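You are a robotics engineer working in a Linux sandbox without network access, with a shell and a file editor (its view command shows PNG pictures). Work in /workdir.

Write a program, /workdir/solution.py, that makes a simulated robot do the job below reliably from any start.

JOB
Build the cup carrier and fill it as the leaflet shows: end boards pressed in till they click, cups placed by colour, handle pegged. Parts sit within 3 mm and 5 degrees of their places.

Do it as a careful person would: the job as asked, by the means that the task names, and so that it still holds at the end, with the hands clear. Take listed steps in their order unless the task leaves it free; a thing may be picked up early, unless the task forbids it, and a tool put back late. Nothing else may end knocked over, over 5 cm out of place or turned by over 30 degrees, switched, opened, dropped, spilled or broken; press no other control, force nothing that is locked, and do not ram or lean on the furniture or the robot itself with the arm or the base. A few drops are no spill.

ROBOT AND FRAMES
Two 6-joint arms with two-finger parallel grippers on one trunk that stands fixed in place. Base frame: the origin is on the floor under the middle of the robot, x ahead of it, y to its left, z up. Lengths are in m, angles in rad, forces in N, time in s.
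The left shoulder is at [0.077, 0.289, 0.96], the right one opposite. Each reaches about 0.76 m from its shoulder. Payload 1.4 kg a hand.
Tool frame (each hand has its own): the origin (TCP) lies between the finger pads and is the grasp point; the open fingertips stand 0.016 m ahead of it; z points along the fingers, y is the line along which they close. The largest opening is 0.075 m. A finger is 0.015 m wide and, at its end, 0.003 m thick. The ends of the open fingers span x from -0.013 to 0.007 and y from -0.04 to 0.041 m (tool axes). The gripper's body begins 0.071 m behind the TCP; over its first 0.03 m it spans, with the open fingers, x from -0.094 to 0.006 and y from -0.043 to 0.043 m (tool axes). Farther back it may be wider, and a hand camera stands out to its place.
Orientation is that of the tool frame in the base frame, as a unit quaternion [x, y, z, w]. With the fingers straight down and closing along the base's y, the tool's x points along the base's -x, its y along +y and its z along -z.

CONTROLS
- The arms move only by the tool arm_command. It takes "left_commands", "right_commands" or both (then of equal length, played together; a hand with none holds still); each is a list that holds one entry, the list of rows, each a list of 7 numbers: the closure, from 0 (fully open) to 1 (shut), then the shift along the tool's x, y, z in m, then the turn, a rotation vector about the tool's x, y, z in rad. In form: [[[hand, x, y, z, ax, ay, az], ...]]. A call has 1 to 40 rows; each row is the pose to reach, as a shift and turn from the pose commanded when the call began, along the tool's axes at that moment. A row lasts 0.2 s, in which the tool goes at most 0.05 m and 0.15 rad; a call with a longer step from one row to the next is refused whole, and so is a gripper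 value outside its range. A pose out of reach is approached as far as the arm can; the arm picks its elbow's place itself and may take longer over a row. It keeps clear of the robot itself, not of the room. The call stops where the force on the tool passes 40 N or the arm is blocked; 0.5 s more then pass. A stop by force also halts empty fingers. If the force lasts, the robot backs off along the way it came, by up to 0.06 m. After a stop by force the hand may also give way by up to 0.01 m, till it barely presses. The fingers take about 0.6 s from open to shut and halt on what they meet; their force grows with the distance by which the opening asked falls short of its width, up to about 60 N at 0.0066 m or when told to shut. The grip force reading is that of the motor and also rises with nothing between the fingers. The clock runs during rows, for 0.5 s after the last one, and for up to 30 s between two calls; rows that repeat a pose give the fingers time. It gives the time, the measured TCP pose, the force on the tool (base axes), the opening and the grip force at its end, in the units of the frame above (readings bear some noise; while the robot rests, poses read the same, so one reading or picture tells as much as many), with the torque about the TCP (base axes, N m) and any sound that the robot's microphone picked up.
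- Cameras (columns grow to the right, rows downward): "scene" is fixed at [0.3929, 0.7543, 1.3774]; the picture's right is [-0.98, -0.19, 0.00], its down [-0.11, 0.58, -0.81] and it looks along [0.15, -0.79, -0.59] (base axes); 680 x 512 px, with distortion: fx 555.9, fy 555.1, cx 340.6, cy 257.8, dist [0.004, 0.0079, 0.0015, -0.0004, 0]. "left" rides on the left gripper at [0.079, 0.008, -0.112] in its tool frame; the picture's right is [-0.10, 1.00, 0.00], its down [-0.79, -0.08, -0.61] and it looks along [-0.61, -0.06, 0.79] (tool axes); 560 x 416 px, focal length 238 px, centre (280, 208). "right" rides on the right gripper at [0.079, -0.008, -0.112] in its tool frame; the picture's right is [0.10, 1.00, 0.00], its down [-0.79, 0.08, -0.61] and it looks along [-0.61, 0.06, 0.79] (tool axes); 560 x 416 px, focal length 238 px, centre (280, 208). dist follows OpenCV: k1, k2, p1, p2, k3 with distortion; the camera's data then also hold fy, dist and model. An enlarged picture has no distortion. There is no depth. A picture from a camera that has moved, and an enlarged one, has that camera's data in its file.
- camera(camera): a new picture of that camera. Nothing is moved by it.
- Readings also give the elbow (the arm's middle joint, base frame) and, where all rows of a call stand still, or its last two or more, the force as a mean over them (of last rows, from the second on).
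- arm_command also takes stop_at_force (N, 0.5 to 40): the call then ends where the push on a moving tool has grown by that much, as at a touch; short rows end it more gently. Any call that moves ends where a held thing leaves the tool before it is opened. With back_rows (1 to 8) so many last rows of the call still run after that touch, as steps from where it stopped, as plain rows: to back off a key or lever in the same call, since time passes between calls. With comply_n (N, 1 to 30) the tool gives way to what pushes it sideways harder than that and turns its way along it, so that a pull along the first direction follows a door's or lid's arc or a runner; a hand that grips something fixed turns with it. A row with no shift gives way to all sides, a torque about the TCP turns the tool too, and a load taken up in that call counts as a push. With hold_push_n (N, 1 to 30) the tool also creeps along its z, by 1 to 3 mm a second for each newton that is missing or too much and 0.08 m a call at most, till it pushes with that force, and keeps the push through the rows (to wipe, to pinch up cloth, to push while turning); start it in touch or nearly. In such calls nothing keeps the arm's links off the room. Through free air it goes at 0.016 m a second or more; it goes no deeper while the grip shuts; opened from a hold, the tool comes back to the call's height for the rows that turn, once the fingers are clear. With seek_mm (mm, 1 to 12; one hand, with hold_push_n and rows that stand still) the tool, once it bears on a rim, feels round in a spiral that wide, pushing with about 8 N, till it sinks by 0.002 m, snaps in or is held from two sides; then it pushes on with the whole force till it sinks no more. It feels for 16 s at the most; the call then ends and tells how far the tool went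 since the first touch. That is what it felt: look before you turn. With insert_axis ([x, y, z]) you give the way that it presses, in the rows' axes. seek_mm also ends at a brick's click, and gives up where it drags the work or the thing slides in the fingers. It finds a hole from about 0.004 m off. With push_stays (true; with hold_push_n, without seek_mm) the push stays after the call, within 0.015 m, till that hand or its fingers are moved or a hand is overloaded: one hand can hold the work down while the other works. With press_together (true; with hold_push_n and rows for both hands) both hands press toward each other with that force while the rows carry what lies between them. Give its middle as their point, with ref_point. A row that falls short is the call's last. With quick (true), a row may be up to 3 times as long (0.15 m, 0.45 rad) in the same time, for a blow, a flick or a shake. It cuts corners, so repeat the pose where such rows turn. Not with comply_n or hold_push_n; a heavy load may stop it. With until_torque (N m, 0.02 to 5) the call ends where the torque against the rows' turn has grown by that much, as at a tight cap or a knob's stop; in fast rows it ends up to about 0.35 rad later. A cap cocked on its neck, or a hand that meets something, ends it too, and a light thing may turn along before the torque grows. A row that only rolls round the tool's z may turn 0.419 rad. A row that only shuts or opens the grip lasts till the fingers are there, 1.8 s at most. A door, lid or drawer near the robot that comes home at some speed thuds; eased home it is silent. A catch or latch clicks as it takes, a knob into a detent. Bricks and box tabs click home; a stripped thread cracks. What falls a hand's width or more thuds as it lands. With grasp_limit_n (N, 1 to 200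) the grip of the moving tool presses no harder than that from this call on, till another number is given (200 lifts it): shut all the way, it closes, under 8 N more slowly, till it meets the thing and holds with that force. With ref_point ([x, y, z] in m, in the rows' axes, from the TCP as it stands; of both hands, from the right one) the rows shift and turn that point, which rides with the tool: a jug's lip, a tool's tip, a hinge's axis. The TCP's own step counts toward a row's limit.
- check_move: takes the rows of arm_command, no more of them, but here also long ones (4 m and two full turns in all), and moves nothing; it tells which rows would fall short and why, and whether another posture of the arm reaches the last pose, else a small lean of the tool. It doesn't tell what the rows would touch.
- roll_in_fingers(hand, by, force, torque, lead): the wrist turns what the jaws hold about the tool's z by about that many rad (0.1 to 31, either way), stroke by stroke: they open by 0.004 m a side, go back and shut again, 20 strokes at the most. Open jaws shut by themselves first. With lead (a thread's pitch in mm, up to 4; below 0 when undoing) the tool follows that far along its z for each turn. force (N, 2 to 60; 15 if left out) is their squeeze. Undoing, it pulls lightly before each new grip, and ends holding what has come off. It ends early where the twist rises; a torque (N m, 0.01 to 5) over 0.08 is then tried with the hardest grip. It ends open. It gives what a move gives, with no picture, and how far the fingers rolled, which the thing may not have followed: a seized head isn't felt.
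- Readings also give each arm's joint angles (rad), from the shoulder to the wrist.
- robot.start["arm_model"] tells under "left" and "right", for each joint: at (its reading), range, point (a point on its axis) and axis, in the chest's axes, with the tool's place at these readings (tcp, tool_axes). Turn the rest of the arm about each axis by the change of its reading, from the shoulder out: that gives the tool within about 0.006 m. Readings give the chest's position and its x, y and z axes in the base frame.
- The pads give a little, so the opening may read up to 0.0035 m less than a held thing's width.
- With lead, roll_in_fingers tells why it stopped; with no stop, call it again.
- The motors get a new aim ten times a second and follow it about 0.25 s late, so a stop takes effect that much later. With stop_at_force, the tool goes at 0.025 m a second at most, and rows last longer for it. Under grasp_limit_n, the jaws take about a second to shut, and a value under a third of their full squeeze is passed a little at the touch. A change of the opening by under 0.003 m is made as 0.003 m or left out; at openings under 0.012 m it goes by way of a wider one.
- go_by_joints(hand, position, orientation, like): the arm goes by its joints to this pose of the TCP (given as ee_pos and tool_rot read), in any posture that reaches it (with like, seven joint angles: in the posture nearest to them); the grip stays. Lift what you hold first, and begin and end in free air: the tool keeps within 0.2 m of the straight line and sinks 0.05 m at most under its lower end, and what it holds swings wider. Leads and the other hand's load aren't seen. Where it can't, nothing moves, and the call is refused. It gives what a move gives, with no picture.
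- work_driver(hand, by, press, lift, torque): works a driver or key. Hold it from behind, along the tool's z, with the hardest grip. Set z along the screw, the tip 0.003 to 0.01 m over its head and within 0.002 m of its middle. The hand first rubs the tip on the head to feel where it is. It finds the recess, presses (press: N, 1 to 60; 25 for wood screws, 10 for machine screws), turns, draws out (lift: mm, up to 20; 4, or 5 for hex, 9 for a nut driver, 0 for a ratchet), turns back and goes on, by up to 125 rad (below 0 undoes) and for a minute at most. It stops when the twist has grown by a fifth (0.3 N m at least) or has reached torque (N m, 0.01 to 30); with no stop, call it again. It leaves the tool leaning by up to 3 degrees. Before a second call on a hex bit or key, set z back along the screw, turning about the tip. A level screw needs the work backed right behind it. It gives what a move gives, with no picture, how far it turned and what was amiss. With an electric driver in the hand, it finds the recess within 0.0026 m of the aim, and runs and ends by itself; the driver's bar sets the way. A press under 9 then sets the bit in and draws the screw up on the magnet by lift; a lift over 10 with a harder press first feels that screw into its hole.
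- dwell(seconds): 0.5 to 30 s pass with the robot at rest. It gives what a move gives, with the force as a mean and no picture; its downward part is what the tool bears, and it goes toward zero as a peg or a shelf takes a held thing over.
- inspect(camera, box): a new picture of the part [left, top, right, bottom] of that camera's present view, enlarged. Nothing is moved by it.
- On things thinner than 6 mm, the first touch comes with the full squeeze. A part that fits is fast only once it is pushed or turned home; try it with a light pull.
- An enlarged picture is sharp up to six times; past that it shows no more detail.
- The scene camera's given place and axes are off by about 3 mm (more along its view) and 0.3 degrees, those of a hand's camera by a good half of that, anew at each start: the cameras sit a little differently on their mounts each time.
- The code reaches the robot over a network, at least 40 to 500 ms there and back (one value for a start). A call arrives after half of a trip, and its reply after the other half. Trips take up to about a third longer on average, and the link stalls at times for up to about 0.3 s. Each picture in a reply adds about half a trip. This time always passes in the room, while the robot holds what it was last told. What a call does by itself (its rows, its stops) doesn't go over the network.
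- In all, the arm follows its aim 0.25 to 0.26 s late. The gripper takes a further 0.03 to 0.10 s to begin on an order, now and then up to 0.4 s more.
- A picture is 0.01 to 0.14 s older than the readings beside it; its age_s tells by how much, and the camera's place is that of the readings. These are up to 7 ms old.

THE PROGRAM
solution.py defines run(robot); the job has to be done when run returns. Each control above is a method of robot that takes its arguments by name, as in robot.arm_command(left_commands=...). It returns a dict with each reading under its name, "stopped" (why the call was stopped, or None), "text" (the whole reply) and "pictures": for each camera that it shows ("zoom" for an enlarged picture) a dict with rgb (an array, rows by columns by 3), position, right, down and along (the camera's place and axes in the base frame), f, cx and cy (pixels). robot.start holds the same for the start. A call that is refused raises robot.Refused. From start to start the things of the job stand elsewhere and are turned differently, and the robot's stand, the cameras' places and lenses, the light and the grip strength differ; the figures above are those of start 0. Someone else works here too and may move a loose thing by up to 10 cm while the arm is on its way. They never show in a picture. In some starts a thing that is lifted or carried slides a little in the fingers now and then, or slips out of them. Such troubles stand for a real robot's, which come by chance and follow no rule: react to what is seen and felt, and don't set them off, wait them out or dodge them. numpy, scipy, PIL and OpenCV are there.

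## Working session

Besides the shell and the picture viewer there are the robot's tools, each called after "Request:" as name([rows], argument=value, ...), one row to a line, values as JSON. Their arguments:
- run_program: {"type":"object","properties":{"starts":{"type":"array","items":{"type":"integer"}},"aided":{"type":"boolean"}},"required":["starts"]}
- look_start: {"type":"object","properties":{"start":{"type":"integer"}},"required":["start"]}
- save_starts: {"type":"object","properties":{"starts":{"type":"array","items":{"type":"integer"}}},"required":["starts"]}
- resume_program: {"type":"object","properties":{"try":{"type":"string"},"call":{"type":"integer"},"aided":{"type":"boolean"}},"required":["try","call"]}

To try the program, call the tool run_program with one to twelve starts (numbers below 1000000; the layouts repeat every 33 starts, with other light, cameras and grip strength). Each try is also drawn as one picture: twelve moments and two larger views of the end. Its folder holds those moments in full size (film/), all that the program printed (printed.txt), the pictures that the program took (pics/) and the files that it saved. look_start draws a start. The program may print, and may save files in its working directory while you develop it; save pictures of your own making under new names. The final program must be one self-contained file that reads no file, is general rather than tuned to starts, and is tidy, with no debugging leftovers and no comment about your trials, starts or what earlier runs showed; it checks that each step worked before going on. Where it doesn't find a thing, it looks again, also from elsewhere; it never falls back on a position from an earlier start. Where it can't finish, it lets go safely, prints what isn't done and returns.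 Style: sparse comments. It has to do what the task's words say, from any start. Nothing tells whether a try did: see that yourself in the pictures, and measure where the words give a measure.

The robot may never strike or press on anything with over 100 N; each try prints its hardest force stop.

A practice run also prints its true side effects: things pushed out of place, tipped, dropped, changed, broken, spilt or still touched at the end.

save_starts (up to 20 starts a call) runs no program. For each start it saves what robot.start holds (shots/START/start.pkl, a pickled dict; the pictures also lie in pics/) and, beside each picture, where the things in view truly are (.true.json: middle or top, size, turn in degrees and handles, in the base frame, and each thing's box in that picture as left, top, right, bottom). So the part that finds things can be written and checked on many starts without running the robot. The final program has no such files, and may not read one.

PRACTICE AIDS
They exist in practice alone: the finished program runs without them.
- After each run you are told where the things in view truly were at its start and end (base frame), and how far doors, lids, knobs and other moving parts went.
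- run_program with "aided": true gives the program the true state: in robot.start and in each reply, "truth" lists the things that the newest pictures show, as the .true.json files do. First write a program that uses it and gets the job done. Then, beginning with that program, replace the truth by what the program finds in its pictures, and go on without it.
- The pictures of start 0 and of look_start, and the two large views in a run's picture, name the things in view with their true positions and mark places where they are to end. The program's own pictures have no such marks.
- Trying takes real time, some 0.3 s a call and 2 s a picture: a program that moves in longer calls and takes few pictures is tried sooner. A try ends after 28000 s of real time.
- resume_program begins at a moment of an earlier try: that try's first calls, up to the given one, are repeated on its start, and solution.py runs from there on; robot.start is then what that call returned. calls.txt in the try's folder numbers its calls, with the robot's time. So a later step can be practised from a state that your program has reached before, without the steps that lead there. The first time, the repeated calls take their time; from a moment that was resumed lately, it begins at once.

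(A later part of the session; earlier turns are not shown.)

```bash
cd /workdir/dev/src; cat a_geom.py b_shapes.py c_vision.py
```

```text
import itertools
import math

import cv2
import numpy as np
from scipy import ndimage
from scipy.optimize import least_squares
from scipy.spatial import cKDTree
from scipy.spatial.transform import Rotation

MM = 1e-3
DEG = math.pi / 180
TABLE = 0.73
EX, EY, EZ = np.eye(3)
DOWN = np.diag([-1.0, 1.0, -1.0, 1.0])
norm, inv = np.linalg.norm, np.linalg.inv


class Failed(Exception):
    pass


class Upset(Failed):
    """A trouble that another go may mend; `lost` is a thing that has to be looked for first."""

    def __init__(self, text, lost=None):
        super().__init__(text)
        self.lost = lost


class Stopped(Upset):
    pass


# ---------------------------------------------------------------- poses

def ramp(x, lo, hi):
    return np.clip((x - lo) / (hi - lo), 0, 1)


def unit(v):
    return v / np.maximum(norm(v, axis=-1, keepdims=True), 1e-12)


def wrap(a, period=2 * math.pi):
    return (a + period / 2) % period - period / 2


def pose(p=(0, 0, 0), r=(0, 0, 0)):
    T = np.eye(4)
    T[:3, :3] = r if np.ndim(r) == 2 else cv2.Rodrigues(np.array(r, float))[0]
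    T[:3, 3] = p
    return T


def shift(x=0.0, y=0.0, z=0.0):
    return pose((x, y, z))


def turn(x=0.0, y=0.0, z=0.0):
    return pose(r=(x, y, z))


def flat(x, y, yaw, z=TABLE):
    return pose((x, y, z), (0, 0, yaw))


def hanging(x, y, z, heading=0.0, lean=0.0, sway=0.0):
    """A tool pose with the fingers down; angles in degrees, a lean takes the fingertips toward the heading."""
    return flat(x, y, heading * DEG, z) @ turn(y=-lean * DEG) @ turn(x=sway * DEG) @ DOWN


def twist(T):
    return np.r_[T[:3, 3], Rotation.from_matrix(T[:3, :3]).as_rotvec()]


def untwist(d):
    return pose(d[:3], d[3:])


def apply(T, X):
    return np.asarray(X) @ T[:3, :3].T + T[:3, 3]


def yaw_of(T):
    return math.atan2(T[1, 0], T[0, 0])


def levelled(T):
    return flat(*T[:2, 3], yaw_of(T))


def between(A, B, s):
    return A @ untwist(s * twist(inv(A) @ B))


def spread(xy, z, tilt, yaw):
    return np.array([xy * MM, xy * MM, z * MM, tilt * DEG, tilt * DEG, yaw * DEG])
# ---------------------------------------------------------------- shapes of the parts (drawn in mm)

def trapezoids(loops, normal):
    u = unit(np.cross(normal, np.eye(3)[np.argmin(np.abs(normal))]))
    v = np.cross(normal, u)
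    a = np.vstack(loops)
    b = np.vstack([np.roll(loop, -1, 0) for loop in loops])
    ua, ub = a @ u, b @ u
    cuts = np.unique(np.round(ua, 4))
    out = []
    for lo, hi in zip(cuts, cuts[1:]):
        k = (ua - (lo + hi) / 2) * (ub - (lo + hi) / 2) < 0
        p, q = (a[k] + (b[k] - a[k]) * ((c - ua[k]) / (ub[k] - ua[k]))[:, None] for c in (lo, hi))
        order = np.argsort((p + q) @ v)
        out += [[p[i], q[i], q[j], p[j]] for i, j in zip(order[::2], order[1::2])]
    return out


def band(lower, upper):
    n = len(lower)
    return [[np.array([lower[i], lower[(i + 1) % n], upper[(i + 1) % n], upper[i]])] for i in range(n)]


def tube(rings):
    return [face for lower, upper in zip(rings, rings[1:]) for face in band(lower, upper)]


def solid(rings, holes=(), pockets=()):
    """Faces of a body lofted through rings; holes run right through it, pockets open at its last ring."""
    faces = tube(rings)
    for h in (*holes, *pockets):
        faces += tube([ring[::-1] for ring in h])
    faces.append([rings[0][::-1]] + [h[0] for h in holes])
    faces.append([rings[-1]] + [h[-1][::-1] for h in (*holes, *pockets)])
    return faces + [[h[0]] for h in pockets]


class Shape:
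    """A mesh: quads that hide things, and edges with the normals of their two faces."""

    def __init__(self, faces, hue=None, grain=4):
        self.hue = hue
        quads, normals, sides = [], [], {}
        for loops in faces:
            loops = [p[norm(p - np.roll(p, 1, 0), axis=1) > 1e-6] for p in loops]
            area = np.cross(loops[0], np.roll(loops[0], -1, 0)).sum(0) if len(loops[0]) > 2 else np.zeros(3)
            if norm(area) < 1e-6:
                continue
            n = unit(area)
            simple = len(loops) == 1 and len(loops[0]) <= 4
            parts = [loops[0][[0, 1, 2, -1]]] if simple else trapezoids(loops, n)
            quads += parts
            normals += [n] * len(parts)
            for p in loops:
                keys = [tuple(x) for x in np.round(p, 4)]
                for a, b in zip(keys, keys[1:] + keys[:1]):
                    sides[a, b] = n
        edges = [(a, b, n, sides[b, a]) for (a, b), n in sides.items()
                 if a < b and (b, a) in sides and n @ sides[b, a] < 0.9995]
        self.a, self.b, self.n1, self.n2 = np.array(edges).transpose(1, 0, 2) * [[[MM]], [[MM]], [[1]], [[1]]]
        self.sharp = (self.n1 * self.n2).sum(1) < 0.87
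        self.quads, self.normals = np.array(quads) * MM, np.array(normals)
        self.lo, self.hi = self.quads.min((0, 1)), self.quads.max((0, 1))
        self.centre, self.radius = (self.lo + self.hi) / 2, norm(self.hi - self.lo) / 2
        self.corners = np.array(list(itertools.product(*zip(self.lo, self.hi))))
        dots = np.vstack([scatter(quad, n, grain * MM) for quad, n in zip(self.quads, self.normals)])
        keep = np.unique(np.round(dots[:, :3] / (0.6 * grain * MM)), axis=0, return_index=True)[1]
        self.dots, self.facing = dots[keep, :3], dots[keep, 3:]


def scatter(quad, normal, gap):
    a, b, c, d = quad
    u = np.linspace(0, 1, int(max(norm(b - a), norm(c - d)) / gap) + 2)[:, None, None]
    v = np.linspace(0, 1, int(max(norm(d - a), norm(c - b)) / gap) + 2)[:, None]
    X = ((a + u * (b - a)) * (1 - v) + (d + u * (c - d)) * v).reshape(-1, 3)
    return np.c_[X, np.tile(normal, (len(X), 1))]


def oblong(hx, hy, z, x=0, y=0, cut=0):
    pts = [(hx, cut - hy), (hx, hy - cut), (hx - cut, hy), (cut - hx, hy),
           (-hx, hy - cut), (-hx, cut - hy), (cut - hx, -hy), (hx - cut, -hy)]
    return np.array([(x + a, y + b, z) for a, b in (pts if cut else pts[1::2])], float)


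def circle(r, z, x=0, n=32):
    a = np.arange(n) * 2 * math.pi / n
    return np.c_[x + r * np.cos(a), r * np.sin(a), np.full(n, float(z))]


def block(x0, x1, y0, y1, z0, z1):
    return solid([oblong((x1 - x0) / 2, (y1 - y0) / 2, z, (x0 + x1) / 2, (y0 + y1) / 2) for z in (z0, z1)])


def plate(half, thick, holes=()):
    """An upright board along x from the right half of its outline: rows of (x, z, bevel, up)."""
    half = np.array([(*p, 0, 0)[:4] for p in half], float)
    x, z, bevel, up = np.vstack([half, half[::-1] * [-1, 1, 1, 1]]).T
    face = z - bevel * up
    rings = [np.c_[x, y + 0 * x, h] for y, h in
             ((thick / 2, face), (thick / 2 - bevel, z), (bevel - thick / 2, z), (-thick / 2, face))]
    return solid(rings, holes)


def notch(x, width, mouth, root, cut, bevel=0):
    up = 1 if mouth > root else -1
    h = up * width / 2
    pts = [(x + h + up * cut, mouth, bevel, up), (x + h, mouth - up * cut), (x + h, root),
           (x - h, root), (x - h, mouth - up * cut), (x - h - up * cut, mouth, bevel, up)]
    return [p for p in pts if p[0] > 0]


def window(hx, hz, z, y):
    return oblong(hx, hz, 0, 0, z)[:, [0, 2, 1]] + [0, y, 0]


def pocket(hx, hy, x, y, cut):
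    return [oblong(hx, hy, 6, x, y), oblong(hx, hy, 14 - cut, x, y), oblong(hx + cut, hy + cut, 14, x, y)]


PITCH = 62
HOLE_Z = 122
PEG_X = 107
END_EDGE = [(74, 50), (40, 66), (18.5, 100), (18.5, 131), (11.5, 138)]
CUP_WALL = [(18.6, 0), (21.7, 8), (23.5, 36), (24.4, 72), (21.3, 72), (0.1, 8)]

BASE = Shape(solid([oblong(116, 77, z, cut=5) for z in (0, 14)], pockets=(
    [pocket(107.5, 3.4, 0, y, 1) for y in (-PITCH, 0, PITCH)]
    + [pocket(4.3, 10.3, x, y, 1) for x in (-93, 93) for y in (-31, 31)])), 'wood')
LONG = Shape(plate([(106, 0, 1, -1), (107, 1), (107, 50, 1, 1)] + notch(93, 9, 50, 29, 2, 1)
                   + notch(31, 9, 50, 29, 2, 1), 6), 'wood')
CROSS = Shape(plate(notch(0, 7.2, 0, 21, 2) + notch(PITCH, 7.2, 0, 21, 2) + [(74, 0), (74, 42)], 8), 'wood')
END = Shape(plate(notch(0, 7.2, 8, 29, 2) + [(21, 8), (21, 1.5), (22.5, 0), (39.5, 0), (41, 1.5), (41, 8)]
                  + notch(PITCH, 7.2, 8, 29, 2) + [(74, 8)] + END_EDGE, 8,
                  [[window(7.5 + c, 8.6 + c, HOLE_Z, y) for c, y in ((1.2, 4), (0, 2.8), (0, -2.8), (1.2, -4))]]),
            'wood')
BAR = Shape(solid([oblong(122, 7, z, cut=2.5) for z in (-8, 8)],
                  [[circle(r, z, x, 16) for r, z in ((3.3, -8), (3.3, 7.5), (3.8, 8))] for x in (-PEG_X, PEG_X)]), 'wood')
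PEG = Shape(solid([circle(r, z, n=24) for r, z in
                   ((1.8, -24), (3, -21.5), (3, 0), (6.8, 0), (6.8, 22.5), (4.9, 25))]), 'red')
CUPS = {hue: Shape(solid([circle(r, z) for r, z in CUP_WALL]), hue) for hue in ('blue', 'white', 'green')}
RACK = Shape(block(-56, 56, -125, 125, 0, 20), 'dark')
LEAFLET = Shape(solid([oblong(2, 210, 0, 2), oblong(2, 210, 265, 142)]), 'white', 8)
STAND = Shape(solid([oblong(50, 22, z) for z in (0, 30)],
                    [[circle(3.5, z, x, 12) for z in (0, 30)] for x in (-25, 25)]), 'wood')

# The finger, in tool axes: (height over the TCP, its back edge in x, its thickness).
FINGER_CUTS = [(-16, -5, 3), (0, -19, 6), (10, -29, 8), (30, -60, 16), (45, -96, 23), (62, -96, 25)]
FINGERS = [Shape(solid([oblong((6.5 - x) / 2, t / 2, -h, (6.5 + x) / 2, side * t / 2)
                        for h, x, t in FINGER_CUTS[::-1]])) for side in (-1, 1)]
PALM = Shape(block(-96, 7, -44, 44, -90, -62) + solid([circle(32, z, -44, 8) for z in (-200, -90)]), grain=9)
BOOM = Shape(block(-15, 70, -14, 14, -128, -115) + block(66, 102, -26, 26, -140, -106), grain=9)
LIMBS = [Shape(block(-45, 45, -45, 45, -40, 300), grain=25), Shape(block(-40, 285, -40, 40, -20, 95), grain=25),
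         Shape(block(-35, 35, -40, 40, -105, 35), grain=20)]
TRUNK = Shape(block(-100, 70, -70, 70, 600, 860) + block(-100, 110, -240, 240, 860, 1150), grain=20)
# ---------------------------------------------------------------- fitting the shapes to pictures

class Node:
    """A frame that rides on its parent; it may carry a shape, and `play` is how far it may be from where it was."""

    def __init__(self, name, shape=None, T=None, parent=None, play=None):
        self.name, self.shape, self.parent, self.play = name, shape, parent, play
        self.T = np.eye(4) if T is None else T
        self.seat = None

    def world(self):
        return self.T if self.parent is None else self.parent.world() @ self.T

    def chain(self):
        return [self] + ([] if self.parent is None else self.parent.chain())

    def attach(self, parent):
        T = self.world()
        self.parent, self.T = parent, T if parent is None else inv(parent.world()) @ T

    def dots(self):
        return apply(self.world(), self.shape.dots)

    def middle(self):
        return apply(self.world(), self.shape.centre)


def camera_pose(picture):
    u, _, vt = np.linalg.svd(np.c_[picture['right'], picture['down'], picture['along']])
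    return pose(picture['position'], u @ vt)


def sample(image, uv):
    flat_uv = np.asarray(uv, np.float32).reshape(-1, 2)
    n = len(flat_uv)
    grid = np.zeros((n // 1024 + 1, 1024, 2), np.float32)
    grid.reshape(-1, 2)[:n] = flat_uv
    out = cv2.remap(image, grid, None, cv2.INTER_LINEAR, borderMode=cv2.BORDER_REPLICATE)
    return out.reshape(-1, *image.shape[2:])[:n].reshape(np.shape(uv)[:-1] + image.shape[2:])


def hue_score(tone, hue):
    """How well tones (log colours, less that of the cloth) agree with a hue."""
    a, b, light = tone[..., 0] - tone[..., 1], tone[..., 1] - tone[..., 2], tone.mean(-1)
    if hue == 'wood':
        return ramp(a + b, 0.35, 0.58) * ramp(b - 0.35 * a, -0.05, 0.05) * ramp(a, 0, 0.1)
    if hue == 'red':
        return ramp(a - 2 * b, 0.1, 0.35) * ramp(a, 0.2, 0.4)
    if hue == 'green':
        return ramp(b - a, 0.15, 0.3) * ramp(a, 0.1, 0)
    if hue == 'blue':
        return np.maximum(ramp(-a - b, 0.15, 0.35), ramp(-b, 0.02, 0.14) * ramp(light, -0.4, -0.8))
    if hue == 'white':
        return ramp(np.hypot(a - 0.17, b - 0.2), 0.2, 0.12) * ramp(light, -0.7, -0.4)
    if hue == 'dark':
        return ramp(light, -0.1, -0.4)
    return ramp(np.hypot(a, b), 0.14, 0.07)


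class View:
    """A hand's picture, taken from the frame `eye` past the nodes in `body`."""

    def __init__(self, picture, eye, body=(), cloth=None):
        self.eye, self.body = eye, list(body)
        self.f = float(picture['f'])
        self.c = np.array([picture['cx'], picture['cy']], float) - PIXEL_MIDDLE
        self.rgb = np.ascontiguousarray(picture['rgb'])
        self.size = np.array(self.rgb.shape[1::-1])
        self.cloth = self.commonest_tone() if cloth is None else cloth
        self.tones, self.zoom = {}, 1.0

    def commonest_tone(self):
        spots = np.mgrid[0.3:0.7:0.005, -0.45:0.45:0.005, TABLE:TABLE + 1].reshape(3, -1).T
        tone = np.log(sample(cv2.blur(self.rgb, (5, 5)), self.project(spots[self.sees(spots, [])])) + 14.0)
        chroma = np.diff(tone)
        near = norm(chroma[::20, None] - chroma, axis=2) < 0.04
        return np.median(tone[near[near.sum(1).argmax()]], 0).astype(np.float32)

    def tone(self, blur):
        if blur not in self.tones:
            self.tones[blur] = np.log(cv2.GaussianBlur(self.rgb.astype(np.float32), (0, 0), blur) + 14) - self.cloth
        return self.tones[blur]

    def freeze(self):
        """Cuts the view loose from its hand, which may then move on."""
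        self.eye = Node('eye', T=self.eye.world())
        self.body = [Node(n.name, n.shape, inv(self.eye.T) @ n.world(), self.eye) for n in self.body]
        return self

    def cover(self, nodes):
        """The pixels that the nodes or the robot take up."""
        mask = np.zeros(self.rgb.shape[:2], np.uint8)
        for node in [*nodes, *self.body]:
            P = apply(inv(self.eye.world()) @ node.world(), node.shape.quads)
            for quad in np.round(self.pixels(P[P[..., 2].min(1) > 0.01])).astype(np.int32):
                cv2.fillConvexPoly(mask, quad, 1)
        return cv2.dilate(mask, np.ones((5, 5), np.uint8))

    def pixels(self, P):
        return self.f * P[..., :2] / np.maximum(P[..., 2:], 1e-3) + self.c

    def project(self, X):
        return self.pixels(apply(inv(self.eye.world()), X))

    def inside(self, uv, margin=2):
        return ((uv >= margin) & (uv <= self.size - 1 - margin)).all(-1)

    def rays(self, uv):
        uv = np.asarray(uv, float)
        return np.concatenate([(uv - self.c) / self.f, np.ones(uv.shape[:-1] + (1,))], -1)

    def on_level(self, uv, z):
        T = self.eye.world()
        d = self.rays(uv) @ T[:3, :3].T
        return T[:3, 3] + d * ((z - T[2, 3]) / d[..., 2:])

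    def sees(self, X, hiders, slack=0.4 * MM):
        from_world = inv(self.eye.world())
        P = apply(from_world, X)
        seen = (P[:, 2] > 0.02) & self.inside(self.pixels(P))
        reach = 1 - slack / norm(P, axis=1)
        for node in [*self.body, *hiders]:
            pick = np.flatnonzero(seen)
            if not len(pick):
                break
            s, T = node.shape, from_world @ node.world()
            origin, d = inv(T)[:3, 3], P[pick] @ T[:3, :3] + 1e-12
            t0, t1 = (s.lo - origin) / d, (s.hi - origin) / d
            enter, leave = np.minimum(t0, t1).max(1), np.maximum(t0, t1).min(1)
            near = (enter <= leave) & (leave > 0) & (enter < reach[pick])
            if not near.any():
                continue
            pick, d = pick[near], d[near]
            depth = ((s.quads[:, 0] - origin) * s.normals).sum(1)
            front = depth < -1e-7
            V = s.quads[front] - origin
            walls = np.cross(V, np.roll(V, -1, 1)).transpose(1, 2, 0)
            i, j = np.nonzero(np.logical_and.reduce([d @ wall <= 1e-14 for wall in walls]))
            t = depth[front][j] / np.minimum((d[i] * s.normals[front][j]).sum(1), -1e-12)
            seen[pick[i[t < reach[pick[i]]]]] = False
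        return seen

    def shows(self, node, hiders):
        """The area, in pixels, over which the node should show, and the part of it that has its hue."""
        T, s = node.world(), node.shape
        step = len(s.dots) // 400 + 1
        X = apply(T, s.dots[::step] + 0.5 * MM * s.facing[::step])
        sight = self.eye.world()[:3, 3] - X
        area = (sight * (s.facing[::step] @ T[:3, :3].T)).sum(1) / norm(sight, axis=1) ** 3
        area = np.maximum(area, 0) * self.sees(X, hiders) * step * (3.5 * MM * self.f) ** 2
        return area.sum(), area @ hue_score(sample(self.tone(0.7), self.project(X)), s.hue)


PIXEL_MIDDLE = 0.5


class Outline:
    """Points on the edges of a node that a view can see, and the picture's edges near each of them."""

    def __init__(self, view, node, hiders, gap):
        self.view, self.node = view, node
        s, T = node.shape, inv(view.eye.world()) @ node.world()
        sight = unit(inv(T)[:3, 3] - (s.a + s.b) / 2)
        f1, f2 = (s.n1 * sight).sum(1), (s.n2 * sight).sum(1)
        rim = (f1 > 0) != (f2 > 0)
        A, B = apply(T, s.a), apply(T, s.b)
        k = np.flatnonzero((rim | (s.sharp & (f1 > 0))) & (np.maximum(A[:, 2], B[:, 2]) > 0.03))
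        length = norm(np.cross(s.b[k] - s.a[k], sight[k]), axis=1) * view.f / np.maximum((A + B)[k, 2] / 2, 0.08)
        count = np.clip(np.round(length / gap), 1, 150).astype(int)
        e = np.repeat(k, count)
        along = (np.arange(len(e)) - np.repeat(np.cumsum(count) - count, count) + 0.5) / np.repeat(count, count)
        span = np.repeat(length / count, count)
        X = s.a[e] + (s.b - s.a)[e] * along[:, None]
        ok = span > 1.2
        ok[ok] = view.sees(apply(node.world(), X[ok]), hiders)
        e = e[ok]
        self.X, self.span, self.rim = X[ok], np.minimum(span[ok], gap), rim[e]
        self.tangent, self.out = unit(s.b - s.a)[e], unit(s.n1 + s.n2)[e]
        self.weight = self.span / gap
        self.edge = e

    def locate(self):
        T = inv(self.view.eye.world()) @ self.node.world()
        self.P = apply(T, self.X)
        return self.view.pixels(self.P)

    def aim(self):
        self.uv = self.locate()
        R = (inv(self.view.eye.world()) @ self.node.world())[:3, :3]
        self.along = unit(self.view.pixels(self.P + 1e-4 * self.tangent @ R.T) - self.uv)
        self.normal = self.along[:, ::-1] * [1, -1]
        outward = self.view.pixels(self.P + 1e-4 * self.out @ R.T) - self.uv
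        self.normal *= np.where((self.normal * outward).sum(1) < 0, -1, 1)[:, None]

    def profile(self, reach, blur):
        """Strength of the picture's edges along each point's normal."""
        self.aim()
        step = max(0.5, blur * 0.6)
        pad = int(round((1.2 + blur) / step))
        offsets = np.arange(-int(reach / step) - pad, int(reach / step) + pad + 1) * step
        side = np.linspace(-0.4, 0.4, 5)[:, None, None] * self.span[:, None] * self.along
        grid = (self.uv + side)[:, :, None] + offsets[:, None] * self.normal[:, None]
        tone = sample(self.view.tone(blur), grid).mean(0)
        slope = (tone[:, pad + 1:tone.shape[1] - pad + 1] - tone[:, pad - 1:-pad - 1]) * (0.6 + blur) / step
        grey = slope.mean(2)
        strength = np.sqrt(grey ** 2 + 1.5 * ((slope - grey[..., None]) ** 2).sum(2))
        own = hue_score(tone, self.node.shape.hue)
        inner, outer = own[:, :-2 * pad], own[:, 2 * pad:]
        fits = np.where(self.rim[:, None], inner, np.maximum(inner, outer))
        return offsets[pad:-pad], strength, 0.1 + 0.9 * fits

    def search(self, reach, blur):
        offsets, g, fits = self.profile(reach, blur)
        left, mid, right = g[:, :-2], g[:, 1:-1], g[:, 2:]
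        worth = np.where((mid > left) & (mid >= right), ramp(mid, 0.015, 0.3) ** 0.7 * fits[:, 1:-1], 0)
        where = offsets[1:-1] + (offsets[1] - offsets[0]) * np.clip(
            (right - left) / np.maximum(2 * (2 * mid - left - right), 1e-9), -0.5, 0.5)
        top = np.argsort(-worth, 1)[:, :5]
        self.found, self.worth = np.take_along_axis(where, top, 1), np.take_along_axis(worth, top, 1)

    def match(self, width):
        miss = self.found - ((self.locate() - self.uv) * self.normal).sum(1)[:, None]
        w = self.worth * np.exp(-0.5 * (miss / width) ** 2)
        total = w.sum(1)
        return (w * miss).sum(1) / (total + 1e-9), total / (total + 0.12)

    def jacobian(self, free):
        eye, P = self.view.eye.world(), self.P
        grad = np.c_[self.normal, -(self.normal * P[:, :2]).sum(1) / P[:, 2]] * (self.view.f / P[:, 2:]) @ eye[:3, :3].T
        X = apply(eye, P)
        J = np.zeros((len(P), 6 * len(free)))
        for i, node in enumerate(free):
            sign = (node in self.node.chain()) - (node in self.view.eye.chain())
            if sign:
                T = node.world()
                J[:, 6 * i:6 * i + 6] = sign * np.c_[grad @ T[:3, :3], np.cross(X - T[:3, 3], grad) @ T[:3, :3]]
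        return J


COARSE = [(14, 2.0, 6, 3), (7, 1.2, 3, 1.5), (4, 0.7, 1.5, 0.7), (3, 0.7, 0.8, 0.6)]
FINE = COARSE[1:]


class Fit:
    """Moves the nodes in `free` (node: spread of its prior) till the edges of `nodes` lie on those in the views."""

    def __init__(self, views, nodes, hiders, free, stages=COARSE, priors=None, gap=9):
        order = list(free)
        priors = {**{n: n.T if n.seat is None else n.seat for n in order}, **(priors or {})}
        stiff = np.concatenate([np.maximum(free[n], 1e-6) ** -2.0 for n in order] or [np.zeros(0)])
        H = np.diag(stiff)
        for k, (reach, blur, wide, narrow) in enumerate(stages):
            if k in (0, len(stages) - 2):
                lines = [Outline(v, n, hiders, gap) for v in views for n in nodes]
                lines = [o for o in lines if len(o.X)]
            scales = [o.view.zoom ** (0.3 + 0.23 * (len(stages) - 1 - k)) for o in lines]
            for o, scale in zip(lines, scales):
                o.search(reach * scale, blur * scale)
            J = np.vstack([o.jacobian(order) for o in lines] or [np.zeros((0, len(stiff)))])
            for width in np.geomspace(wide, narrow, 6) if lines and order else ():
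                miss, w = np.hstack([np.array(o.match(width * s)) * [o.weight ** 0, o.weight / (1 + width * s) ** 2]
                                     for o, s in zip(lines, scales)])
                off = np.concatenate([twist(inv(priors[n]) @ n.T) for n in order])
                H = J.T @ (J * w[:, None]) + np.diag(stiff)
                step = 1.3 * np.linalg.solve(H, J.T @ (w * miss) - stiff * off)
                for i, n in enumerate(order):
                    n.T = n.T @ untwist(step[6 * i:6 * i + 6])
        self.lines, self.order, self.covariance = lines, order, np.linalg.inv(H)
        self.cost = sum(((twist(inv(priors[n]) @ n.T) / np.maximum(free[n], 1e-6)) ** 2).sum() for n in order)
        for o in lines:
            o.hold = o.match(0.8 * o.view.zoom ** 0.5)[1]

    def support(self, nodes, view=None):
        """The share of the nodes' edge points that the pictures bear out, and their number."""
        lines = [o for o in self.lines if o.node in nodes and view in (None, o.view)]
        count = sum(o.weight.sum() for o in lines)
        return sum((o.hold * o.weight).sum() for o in lines) / max(count, 1e-6), count

    def doubt(self, node):
        i = 6 * self.order.index(node)
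        return np.sqrt(np.diag(self.covariance)[i:i + 6])
```

```bash
cd /workdir/dev/src; cat d_kin.py e_find.py f_hand.py g_survey.py
```

```text
# ---------------------------------------------------------------- the arm's joints

Q_LOW = np.array([-2.583, -1.536, 0.035, -1.536, 0.035, -2.059])
Q_HIGH = np.array([3.019, 2.059, 3.054, 1.536, 3.107, 2.059])
UPPER_ARM, FOREARM, FOREARM_BEND = 0.264, math.hypot(0.245, 0.06), math.atan2(0.06, 0.245)
WRIST_LINK, WRIST = 0.074, np.array([-0.044, 0.0, -0.1663])


def links(side, q):
    """The frames of the six joints and the tool's pose; side is 1 for the left arm, -1 for the right."""
    steps = [(shift(0.06, 0.3 * side, 0.96), turn(z=-side * q[0])), (shift(x=0.02), turn(y=q[1])),
             (shift(z=UPPER_ARM), turn(y=q[2] - math.pi / 2)), (shift(0.245, 0, 0.06), turn(y=q[3] - math.pi / 2)),
             (shift(z=-WRIST_LINK), turn(x=side * (q[4] - math.pi / 2))), (np.eye(4), turn(z=side * q[5]))]
    frames = list(itertools.accumulate((a @ b for a, b in steps), np.matmul))
    return frames + [frames[-1] @ DOWN @ pose(-WRIST)]


def forward(side, q):
    return links(side, q)[-1]


def joint_rates(side, q):
    frames = links(side, q)
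    axes = np.array([sign * F[:3, k] for F, k, sign in zip(frames, (2, 1, 1, 1, 0, 2), (-side, 1, 1, 1, side, side))])
    arms = frames[-1][:3, 3] - np.array([F[:3, 3] for F in frames[:6]])
    return np.r_[np.cross(axes, arms).T, axes.T]


def backward(side, T, offsets=0.0):
    """Joint angles (elbow up) for one pose or a stack of poses, and how far they stay inside their limits."""
    R = T[..., :3, :3]
    x, y, z = np.moveaxis(T[..., :3, 3] + R @ WRIST - [0.06, 0.3 * side, 0.96], -1, 0)
    az = np.arctan2(y, x)
    c, s = np.cos(az)[..., None], np.sin(az)[..., None]
    M = R @ DOWN[:3, :3]
    radial, sideways, up = c * M[..., 0, :] + s * M[..., 1, :], c * M[..., 1, :] - s * M[..., 0, :], M[..., 2, :]
    pitch = np.arctan2(radial[..., 2], up[..., 2])
    r, h = np.hypot(x, y) - 0.02 + WRIST_LINK * np.sin(pitch), z + WRIST_LINK * np.cos(pitch)
    cos_elbow = (r * r + h * h - UPPER_ARM ** 2 - FOREARM ** 2) / (2 * UPPER_ARM * FOREARM)
    elbow = np.arccos(np.clip(cos_elbow, -1, 1))
    q2 = np.arctan2(r, h) - np.arctan2(FOREARM * np.sin(elbow), UPPER_ARM + FOREARM * np.cos(elbow))
    q3 = elbow + FOREARM_BEND
    q = np.stack([-side * az, q2, q3, pitch + math.pi - q2 - q3,
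                  math.pi / 2 - side * np.arcsin(np.clip(sideways[..., 2], -1, 1)),
                  side * np.arctan2(sideways[..., 0], sideways[..., 1])], -1) - offsets
    return q, np.minimum(np.minimum(q - Q_LOW, Q_HIGH - q).min(-1), 3 * (0.97 - cos_elbow))
# ---------------------------------------------------------------- finding things on the table

CELL = 2 * MM
ANYWHERE = np.array([[0.1, -0.76], [1.0, 0.76]])


def lattice(bounds):
    return np.stack(np.meshgrid(*(np.arange(lo, hi, CELL) for lo, hi in bounds.T), indexing='ij'), -1)


def overhead(views, hue, spots, z, known):
    """A map of the level z: 1 where the views show the hue, -1 where they show another, 0 where unseen."""
    total, weight = np.zeros((2,) + spots.shape[:2], np.float32)
    for view in views:
        T = inv(view.eye.world())
        P = (spots @ T[:3, :2].T + (T[:3, 2] * z + T[:3, 3])).astype(np.float32)
        uv = view.pixels(P).astype(np.float32)
        free = 1 - view.cover(known).astype(np.float32)
        score = (2 * hue_score(view.tone(0.7), hue) - 1) * free
        w = (P[..., 2] > 0.05) * (0.4 / norm(P, axis=-1)) ** 3
        total += w * cv2.remap(score.astype(np.float32), uv, None, cv2.INTER_LINEAR)
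        weight += w * cv2.remap(free, uv, None, cv2.INTER_LINEAR)
    return total / (weight + 0.02)


def table_bounds(views):
    spots = lattice(ANYWHERE)
    cloth = ndimage.binary_opening(overhead(views, 'cloth', spots, TABLE, []) > 0.3, np.ones((7, 7)))
    labels, count = ndimage.label(cloth)
    if not count:
        raise Failed('the table is not in sight')
    sizes = np.bincount(labels.ravel())[1:]
    return np.percentile(spots[np.isin(labels, 1 + np.flatnonzero(sizes > 0.3 * sizes.max()))], [0.2, 99.8], axis=0)


def footprint(root, nodes):
    quads = np.vstack([apply(inv(root.world()) @ n.world(), n.shape.quads) for n in nodes])[..., 1::-1] / CELL
    half = int(norm(quads, axis=-1).max()) + 7
    inner = np.zeros((2 * half + 1,) * 2, np.uint8)
    for quad in np.round((quads + half) * 16).astype(np.int32):
        cv2.fillConvexPoly(inner, quad, 1, shift=4)
    inner = ndimage.binary_fill_holes(inner)
    away = ndimage.distance_transform_edt(~inner)
    ring = (away > 1) & (away < 5.5)
    return (inner / inner.sum() - 0.7 * ring / ring.sum()).astype(np.float32), half


def likely_places(views, root, nodes, known, bounds, level, period):
    """Poses on the table at which the nodes' footprint stands out, best first."""
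    template, half = footprint(root, nodes)
    spots = lattice(bounds + [[-half * CELL], [half * CELL]])
    seen = overhead(views, nodes[0].shape.hue, spots, TABLE + level, known)
    best, yaws = np.full((2,) + seen.shape, -1, np.float32)
    for yaw in np.arange(0, period + 1e-6, min(2.5 / half, 0.26)):
        M = cv2.getRotationMatrix2D((half, half), yaw / DEG, 1)
        score = cv2.filter2D(seen, -1, cv2.warpAffine(template, M, template.shape))
        yaws[score > best] = yaw
        best = np.maximum(best, score)
    best[((spots < bounds[0]) | (spots > bounds[1])).any(-1)] = -1
    while best.max() > 0.35:
        k = np.unravel_index(best.argmax(), best.shape)
        yield flat(*spots[k], yaws[k])
        best[norm(spots - spots[k], axis=-1) < 0.014] = -1


def evidence(views, nodes, hiders, fit):
    """From 0 to 1: how well edges and hues bear the nodes out."""
    area, hue = np.sum([v.shows(n, hiders) for v in views for n in nodes], 0)
    share, count = fit.support(nodes)
    return share * min(1, 1.25 * hue / (area + 1e-6)) * count / (count + 2)


def search(views, root, nodes, known, bounds, level, period, play=spread(8, 0, 0, 5), count=5):
    """Puts `root` where the views show its nodes best, and tells the evidence for that."""
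    best = 0.0, root.T
    hiders = known + nodes
    for place in itertools.islice(likely_places(views, root, nodes, known, bounds, level, period), count):
        for yaw in (0, math.pi)[:1 + (period > math.pi)]:
            root.T = place @ turn(z=yaw)
            if any(n.shape is k.shape and norm(n.middle() - k.middle()) < 0.9 * min(n.shape.hi - n.shape.lo)
                   for n in nodes for k in known):
                continue
            chosen = sorted(views, key=lambda v: -v.shows(nodes[len(nodes) // 2], hiders)[0])[:4]
            fit = Fit(chosen, nodes, hiders, {root: play})
            best = max(best, (evidence(chosen, nodes, hiders, fit), root.T), key=lambda b: b[0])
    root.T = best[1]
    return best[0]
# ---------------------------------------------------------------- one arm with its hand and camera

OPEN = 0.075
LASH = np.array([2.1, 2.0, 0.8, 0.0, 0.9, 0.8]) * 1e-3
STIFFNESS = np.array([80.0, 80, 80, 20, 20, 20])
FRICTION = np.array([4.9, 3, 7, 5.3, 7.2, 6.6]) * 1e-3
FRICTION_PER_REACH = np.array([0, 25, 0, 0, 0, 0]) * 1e-3
CLOSE_ENOUGH = np.array([1.0, 1.2, 1.5, 2, 3, 3]) * 1e-3
SHAKE, SHAKE_PERIODS = np.array([2.2, 1.6, 2.2, 3, 3, 3]), np.array([4.3, 3.4, 5.2, 3.8, 4.7, 3.1])
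ERRORS = np.r_[[0.003] * 3, 0.007, 0.007, 0.003, 0.01, 0.015, 0.015, [0.04] * 3, [0.0014] * 3, [0.002] * 3]


class Hand:
    """Keeps the tool's true pose, from the readings and what the pictures showed to be amiss with them."""

    def __init__(self, robot, name, side):
        self.robot, self.name, self.side = robot, name, side
        self.tool = Node(name, play=spread(2.5, 2.5, 0.4, 0.4))
        self.eye = Node('camera', parent=self.tool)
        self.fingers = [Node('finger', shape, parent=self.tool) for shape in FINGERS]
        self.gripper = self.fingers + [Node('palm', shape, parent=self.tool) for shape in (PALM, BOOM)]
        self.limbs = [Node('limb', shape) for shape in LIMBS]
        self.body = self.gripper + self.limbs
        self.frame, self.offsets, self.slack = np.eye(4), np.zeros(6), np.eye(4)
        self.way, self.push = np.zeros(6), np.zeros(3)
        self.sag = np.zeros(6)
        self.closure, self.load, self.grasp, self.cloth = 0.0, None, None, None
        self.heard, self.adrift = '', False
        self.read(robot.start)
        self.goal, self.aim = self.q, self.tool.T
        picture = robot.start['pictures'][name]
        self.mount = self.eye.T = inv(self.tool.T) @ camera_pose(picture)
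        self.lens = View(picture, self.eye, self.gripper[:3], np.zeros(3))
        self.lens.rgb = None  #DBG

    def set_errors(self, errors):
        errors, shoulder = errors * ERRORS, shift(0.06, 0.3 * self.side, 0.96)
        self.frame, self.offsets = shoulder @ untwist(errors[:6]) @ inv(shoulder), errors[6:12]
        self.eye.T = self.mount @ untwist(errors[12:])

    def pose_at(self, q):
        return self.frame @ forward(self.side, q + self.offsets) @ self.slack

    def joints_for(self, T):
        return backward(self.side, inv(self.frame) @ T @ inv(self.slack), self.offsets)

    def limbs_at(self, q):
        return [self.frame @ F for F in links(self.side, q + self.offsets)[1:4]]

    def read(self, reply):
        """The joint readings are coarse, so the tool's pose is used to sharpen them."""
        q = np.delete(reply[self.name + '_joint angles'], 2)
        T = pose(reply[self.name + '_ee_pos'], Rotation.from_quat(reply[self.name + '_tool_rot']).as_matrix())
        F, weight = forward(self.side, q), np.array([6, 6, 6, 1, 1, 1])
        miss = np.r_[T[:3, 3] - F[:3, 3], twist(T @ inv(F))[3:]]
        J = joint_rates(self.side, q) * weight[:, None]
        self.q = q + np.linalg.solve(J.T @ J + np.eye(6), J.T @ (miss * weight)) - LASH * self.way
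        self.width = float(reply[self.name + '_grip_width'])
        self.force = np.array(reply[self.name + '_ft_force'])
        self.refresh()

    def refresh(self):
        self.tool.T = self.pose_at(self.q)
        for finger, side in zip(self.fingers, (-1, 1)):
            finger.T = shift(y=side * self.width / 2)
        for limb, T in zip(self.limbs, self.limbs_at(self.q)):
            limb.T = T

    def trust(self):
        """Takes the tool's pose, as a fit has left it, for the true one."""
        self.slack = self.slack @ inv(self.pose_at(self.q)) @ self.tool.T

    def hull(self, width):
        return np.vstack([FINGERS[0].dots - EY * width / 2, FINGERS[1].dots + EY * width / 2, PALM.dots, BOOM.dots])

    def ghost(self, q):
        """The arm and hand as they would stand at these joint angles."""
        return ([Node(n.name, n.shape, self.pose_at(q) @ n.T) for n in self.gripper]
                + [Node('limb', shape, T) for shape, T in zip(LIMBS, self.limbs_at(q))])

    def jump(self, T):
        """Goes by the robot's own path to a pose as it is read; for free air only."""
        q = backward(self.side, T)[0]
        self.way = np.where(abs(q - self.goal) > 0.03, np.sign(q - self.goal), self.way)
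        self.read(self.robot.go_by_joints(hand=self.name, position=T[:3, 3].tolist(), like=np.insert(q, 2, 0).tolist(),
                                          orientation=Rotation.from_matrix(T[:3, :3]).as_quat().tolist()))
        self.goal, self.aim, self.adrift = q, T, False

    def send(self, poses, **options):
        rows, last = [], self.aim
        for T in poses:
            step = twist(inv(last) @ T)
            n = int(max(norm(step[:3]) / 0.048, norm(step[3:]) / 0.14)) + 1
            rows += [between(last, T, (k + 1) / n) for k in range(n)]
            last = T
        for k in range(0, len(rows), 40):
            chunk = [[self.closure, *twist(inv(self.aim) @ T).tolist()] for T in rows[k:k + 40]]
            reply = self.robot.arm_command(**{self.name + '_commands': [chunk]}, **options)
            self.aim = rows[k:k + 40][-1]
            self.read(reply)
            self.heard += ' '.join(line for line in reply['text'].splitlines() if line.startswith('heard'))
            spy_reply(self, reply)  #DBG
            if reply['stopped'] or 'out of reach' in reply['text']:
                self.goal, self.aim, self.push = self.q, forward(self.side, self.q), np.zeros(3)
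                self.adrift = True
            if self.load and self.width < min(self.grasp.width / 2, self.grasp.width - 3.5 * MM):
                raise Upset(f'the {self.load.name} slipped out of the {self.name} hand', self.load)
            if reply['stopped'] or 'out of reach' in reply['text']:
                raise Stopped(f'the {self.name} arm was stopped: {reply["stopped"] or "out of reach"}')

    def friction(self, q):
        return FRICTION + FRICTION_PER_REACH * norm(joint_rates(self.side, q)[:3, 0])

    def command(self, q, push):
        q = q + self.sag + joint_rates(self.side, q)[:3].T @ push / STIFFNESS
        return forward(self.side, np.clip(q, Q_LOW + 0.004, Q_HIGH - 0.004))

    def shake(self, push, vigour=1.0, rows=12):
        """Jiggles all joints just past their friction while pushing lightly, so that a part slips into its seat."""
        t = np.arange(1, rows + 1)[:, None]
        waves = np.sin(2 * math.pi * t / SHAKE_PERIODS + 1e4 * self.q) * np.minimum(np.minimum(t, rows - t) / 2, 1)
        self.push, self.way = np.array(push, float), np.zeros(6)
        self.send([self.command(self.goal + w * vigour * SHAKE * self.friction(self.goal), self.push) for w in waves])

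    def drive(self, path, pace=1.0, push=(0, 0, 0), free=True):
        """Eases the joints along a path, leading them by what friction holds back and by what `push` (N) needs."""
        path = np.vstack([self.q if free else self.goal, path])
        path = np.vstack([path[0]] + [np.linspace(a, b, int(abs(b - a).max() / 0.05) + 2)[1:]
                                      for a, b in zip(path, path[1:])])
        poses = [forward(self.side, q) for q in path]
        steps = np.array([twist(inv(a) @ b) for a, b in zip(poses, poses[1:])])
        effort = np.r_[0, np.cumsum(np.maximum(norm(steps[:, :3], axis=1) / 0.035, norm(steps[:, 3:], axis=1) / 0.1)
                                    + 1e-9)] / pace
        u = np.linspace(0, 1, int(max(1.5 * effort[-1], norm(push - self.push) / 2.5)) + 3)[1:]
        u = u * u * (3 - 2 * u)
        rows = np.array([np.interp(u * effort[-1], effort, column) for column in path.T]).T
        aims, run = [], np.zeros(6)
        for q, change, s in zip(rows, np.diff(np.vstack([path[0], rows]), axis=0), u):
            self.way = np.clip(self.way + change / 2e-3, -1, 1)
            run = np.where(run * change >= 0, run, 0) + change
            drag = self.friction(q) * np.sign(run) * (abs(run) > CLOSE_ENOUGH)
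            aims.append(self.command(q + drag, self.push + s * (push - self.push)))
        self.goal, self.push = path[-1], np.array(push, float)
        before = self.q  #DBG
        self.send(aims)
        spy_move(self, before, drag, pace, free)  #DBG
        if free:
            self.sag = self.sag + [0.25, 0.45, 0.45, 0.45, 0.25, 0.25] * np.clip(self.goal - self.q, -0.012, 0.012) * (drag != 0)
            self.sag = np.clip(self.sag, -0.03, 0.03)

    def straight(self, T, start):
        start = self.pose_at(start)
        count = int(norm(T[:3, 3] - start[:3, 3]) / 0.01) + 1
        q = self.joints_for(np.array([between(start, T, (k + 1) / count) for k in range(count)]))[0]
        return np.clip(q, Q_LOW, Q_HIGH)

    def slide(self, T, pace=0.3, push=(0, 0, 0), free=True):
        self.drive(self.straight(T, self.q if free else self.goal), pace, push, free)

    def relax(self):
        self.goal = self.q
        self.drive(self.q, free=False)

    def press(self, push):
        self.drive(self.goal, push=push, free=False)

    def open(self, width):
        self.closure = float(np.clip(1 - width / OPEN, 0, 1))
        self.send([self.aim] * 2)

    def shut(self, force):
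        self.closure = 1.0
        self.send([self.aim] * 5, grasp_limit_n=force)

    def view(self, focus=None, hiders=()):
        """A picture, enlarged about the points `focus` as far as the camera has them in view."""
        size = self.lens.size
        uv = np.array([[0, 0], size]) if focus is None else np.clip(self.lens.project(focus), 0, size)
        part = max((np.ptp(uv, axis=0) + 24) / size)
        if part > 0.9:
            picture = self.robot.camera(camera=self.name)['pictures'][self.name]
        else:
            half = max(part, 0.25) * size / 2
            middle = np.clip((uv.min(0) + uv.max(0)) / 2, half, size - half)
            box = np.round(np.r_[middle - half, middle + half]).astype(int).tolist()
            picture = self.robot.inspect(camera=self.name, box=box)['pictures']['zoom']
        view = View(picture, self.eye, [*self.lens.body, *hiders], self.cloth)
        view.zoom, self.cloth = view.f / self.lens.f, view.cloth
        return view
# ---------------------------------------------------------------- the first look round

SURVEY = [(0.35, 0.10, 1.01, -10, 6, 0), (0.44, 0.12, 1.04, -15, 28, 0), (0.46, 0.30, 1.04, 0, 28, 0),
          (0.36, 0.34, 1.01, 5, 0, 0), (0.42, 0.24, 0.98, -90, 12, 0), (0.40, 0.12, 1.0, 60, 0, -20),
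          (0.33, 0.36, 1.0, -50, 35, 0)]
PARKED = (0.28, 0.48, 1.0, 0, 0, 0)


def stance(hand, numbers):
    return hanging(*np.multiply(numbers, [1, hand.side, 1, hand.side, 1, hand.side]))


def calibrate(hands, base, sightings):
    """Fits the arms' errors and the base's place to sightings (hand, joints, camera pose from the base, doubt)."""
    start = base.T
    weights = [np.linalg.cholesky(inv(0.3 * doubt + np.diag(spread(0.4, 0.4, 0.07, 0.07) ** 2))).T
               for *_, doubt in sightings]

    def misses(x):
        for hand, errors in zip(hands, x[3:].reshape(2, -1)):
            hand.set_errors(errors)
        base.T = start @ flat(*x[:3] * 0.03, 0)
        return np.r_[np.concatenate([keep * W @ twist(inv(base.T @ seen) @ hand.pose_at(q) @ hand.eye.T)
                                     for (hand, q, seen, _), W, keep in zip(sightings, weights, kept)]), x]

    kept, x = np.ones(len(sightings)), np.zeros(3 + 2 * len(ERRORS))
    while True:
        x = least_squares(misses, x, method='lm', ftol=1e-3).x
        errors = norm(misses(x)[:-len(x)].reshape(-1, 6), axis=1)
        spy('calibration', errors.round(1), round(x @ x))  #DBG
        if errors.max() < 6:
            return kept.sum(), x @ x
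        kept[errors.argmax()] = 0


def sighting(hand, q, view, base):
    fit = Fit([view], [base], [base], {view.eye: spread(15, 15, 2, 2)})
    if evidence([view], [base], [base], fit) > 0.65 and fit.support([base])[1] > 40:
        return [(hand, q, inv(base.T) @ view.eye.T, fit.covariance)]
    return []


def survey(hands, base):
    """Takes pictures all over the table, and learns from the base in them how each arm is off."""
    shots, sightings = [], []
    for hand in hands:
        hand.slack = np.eye(4)
        hand.jump(stance(hand, PARKED))
    for hand in hands:
        for numbers in SURVEY:
            hand.jump(stance(hand, numbers))
            shots.append((hand, hand.q, hand.view().freeze()))
        hand.jump(stance(hand, PARKED))
    for hand in hands:
        for _, q, view in (shot for shot in shots if shot[0] is hand):
            found = Node('base', BASE)
            if search([view], found, [found], [], ANYWHERE * [0.8, 0.45], 0.014, math.pi, spread(15, 15, 4, 5), 3) > 0.75:
                if not sightings:
                    base.T = flat(*found.T[:2, 3], yaw_of(found.T))
                found.T = found.T @ turn(z=0 if found.T[:, 0] @ base.T[:, 0] > 0 else math.pi)
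                sightings += sighting(hand, q, view, found)
            if sum(s[0] is hand for s in sightings) > 1:
                break
    for final in (False, False, True):
        if len({s[0] for s in sightings}) < 2:
            return None
        kept, strain = calibrate(hands, base, sightings)
        for hand, q, view in shots:
            view.eye.T = hand.pose_at(q) @ hand.eye.T
        if not final:
            sightings = [s for shot in shots for s in sighting(*shot, base)]
    for hand in hands:
        hand.refresh()
    fair = kept >= max(7, len(sightings) - 2) and strain < 90 and min(
        sum(s[0] is hand for s in sightings) for hand in hands) > 2
    return [view for *_, view in shots] if fair else None
```

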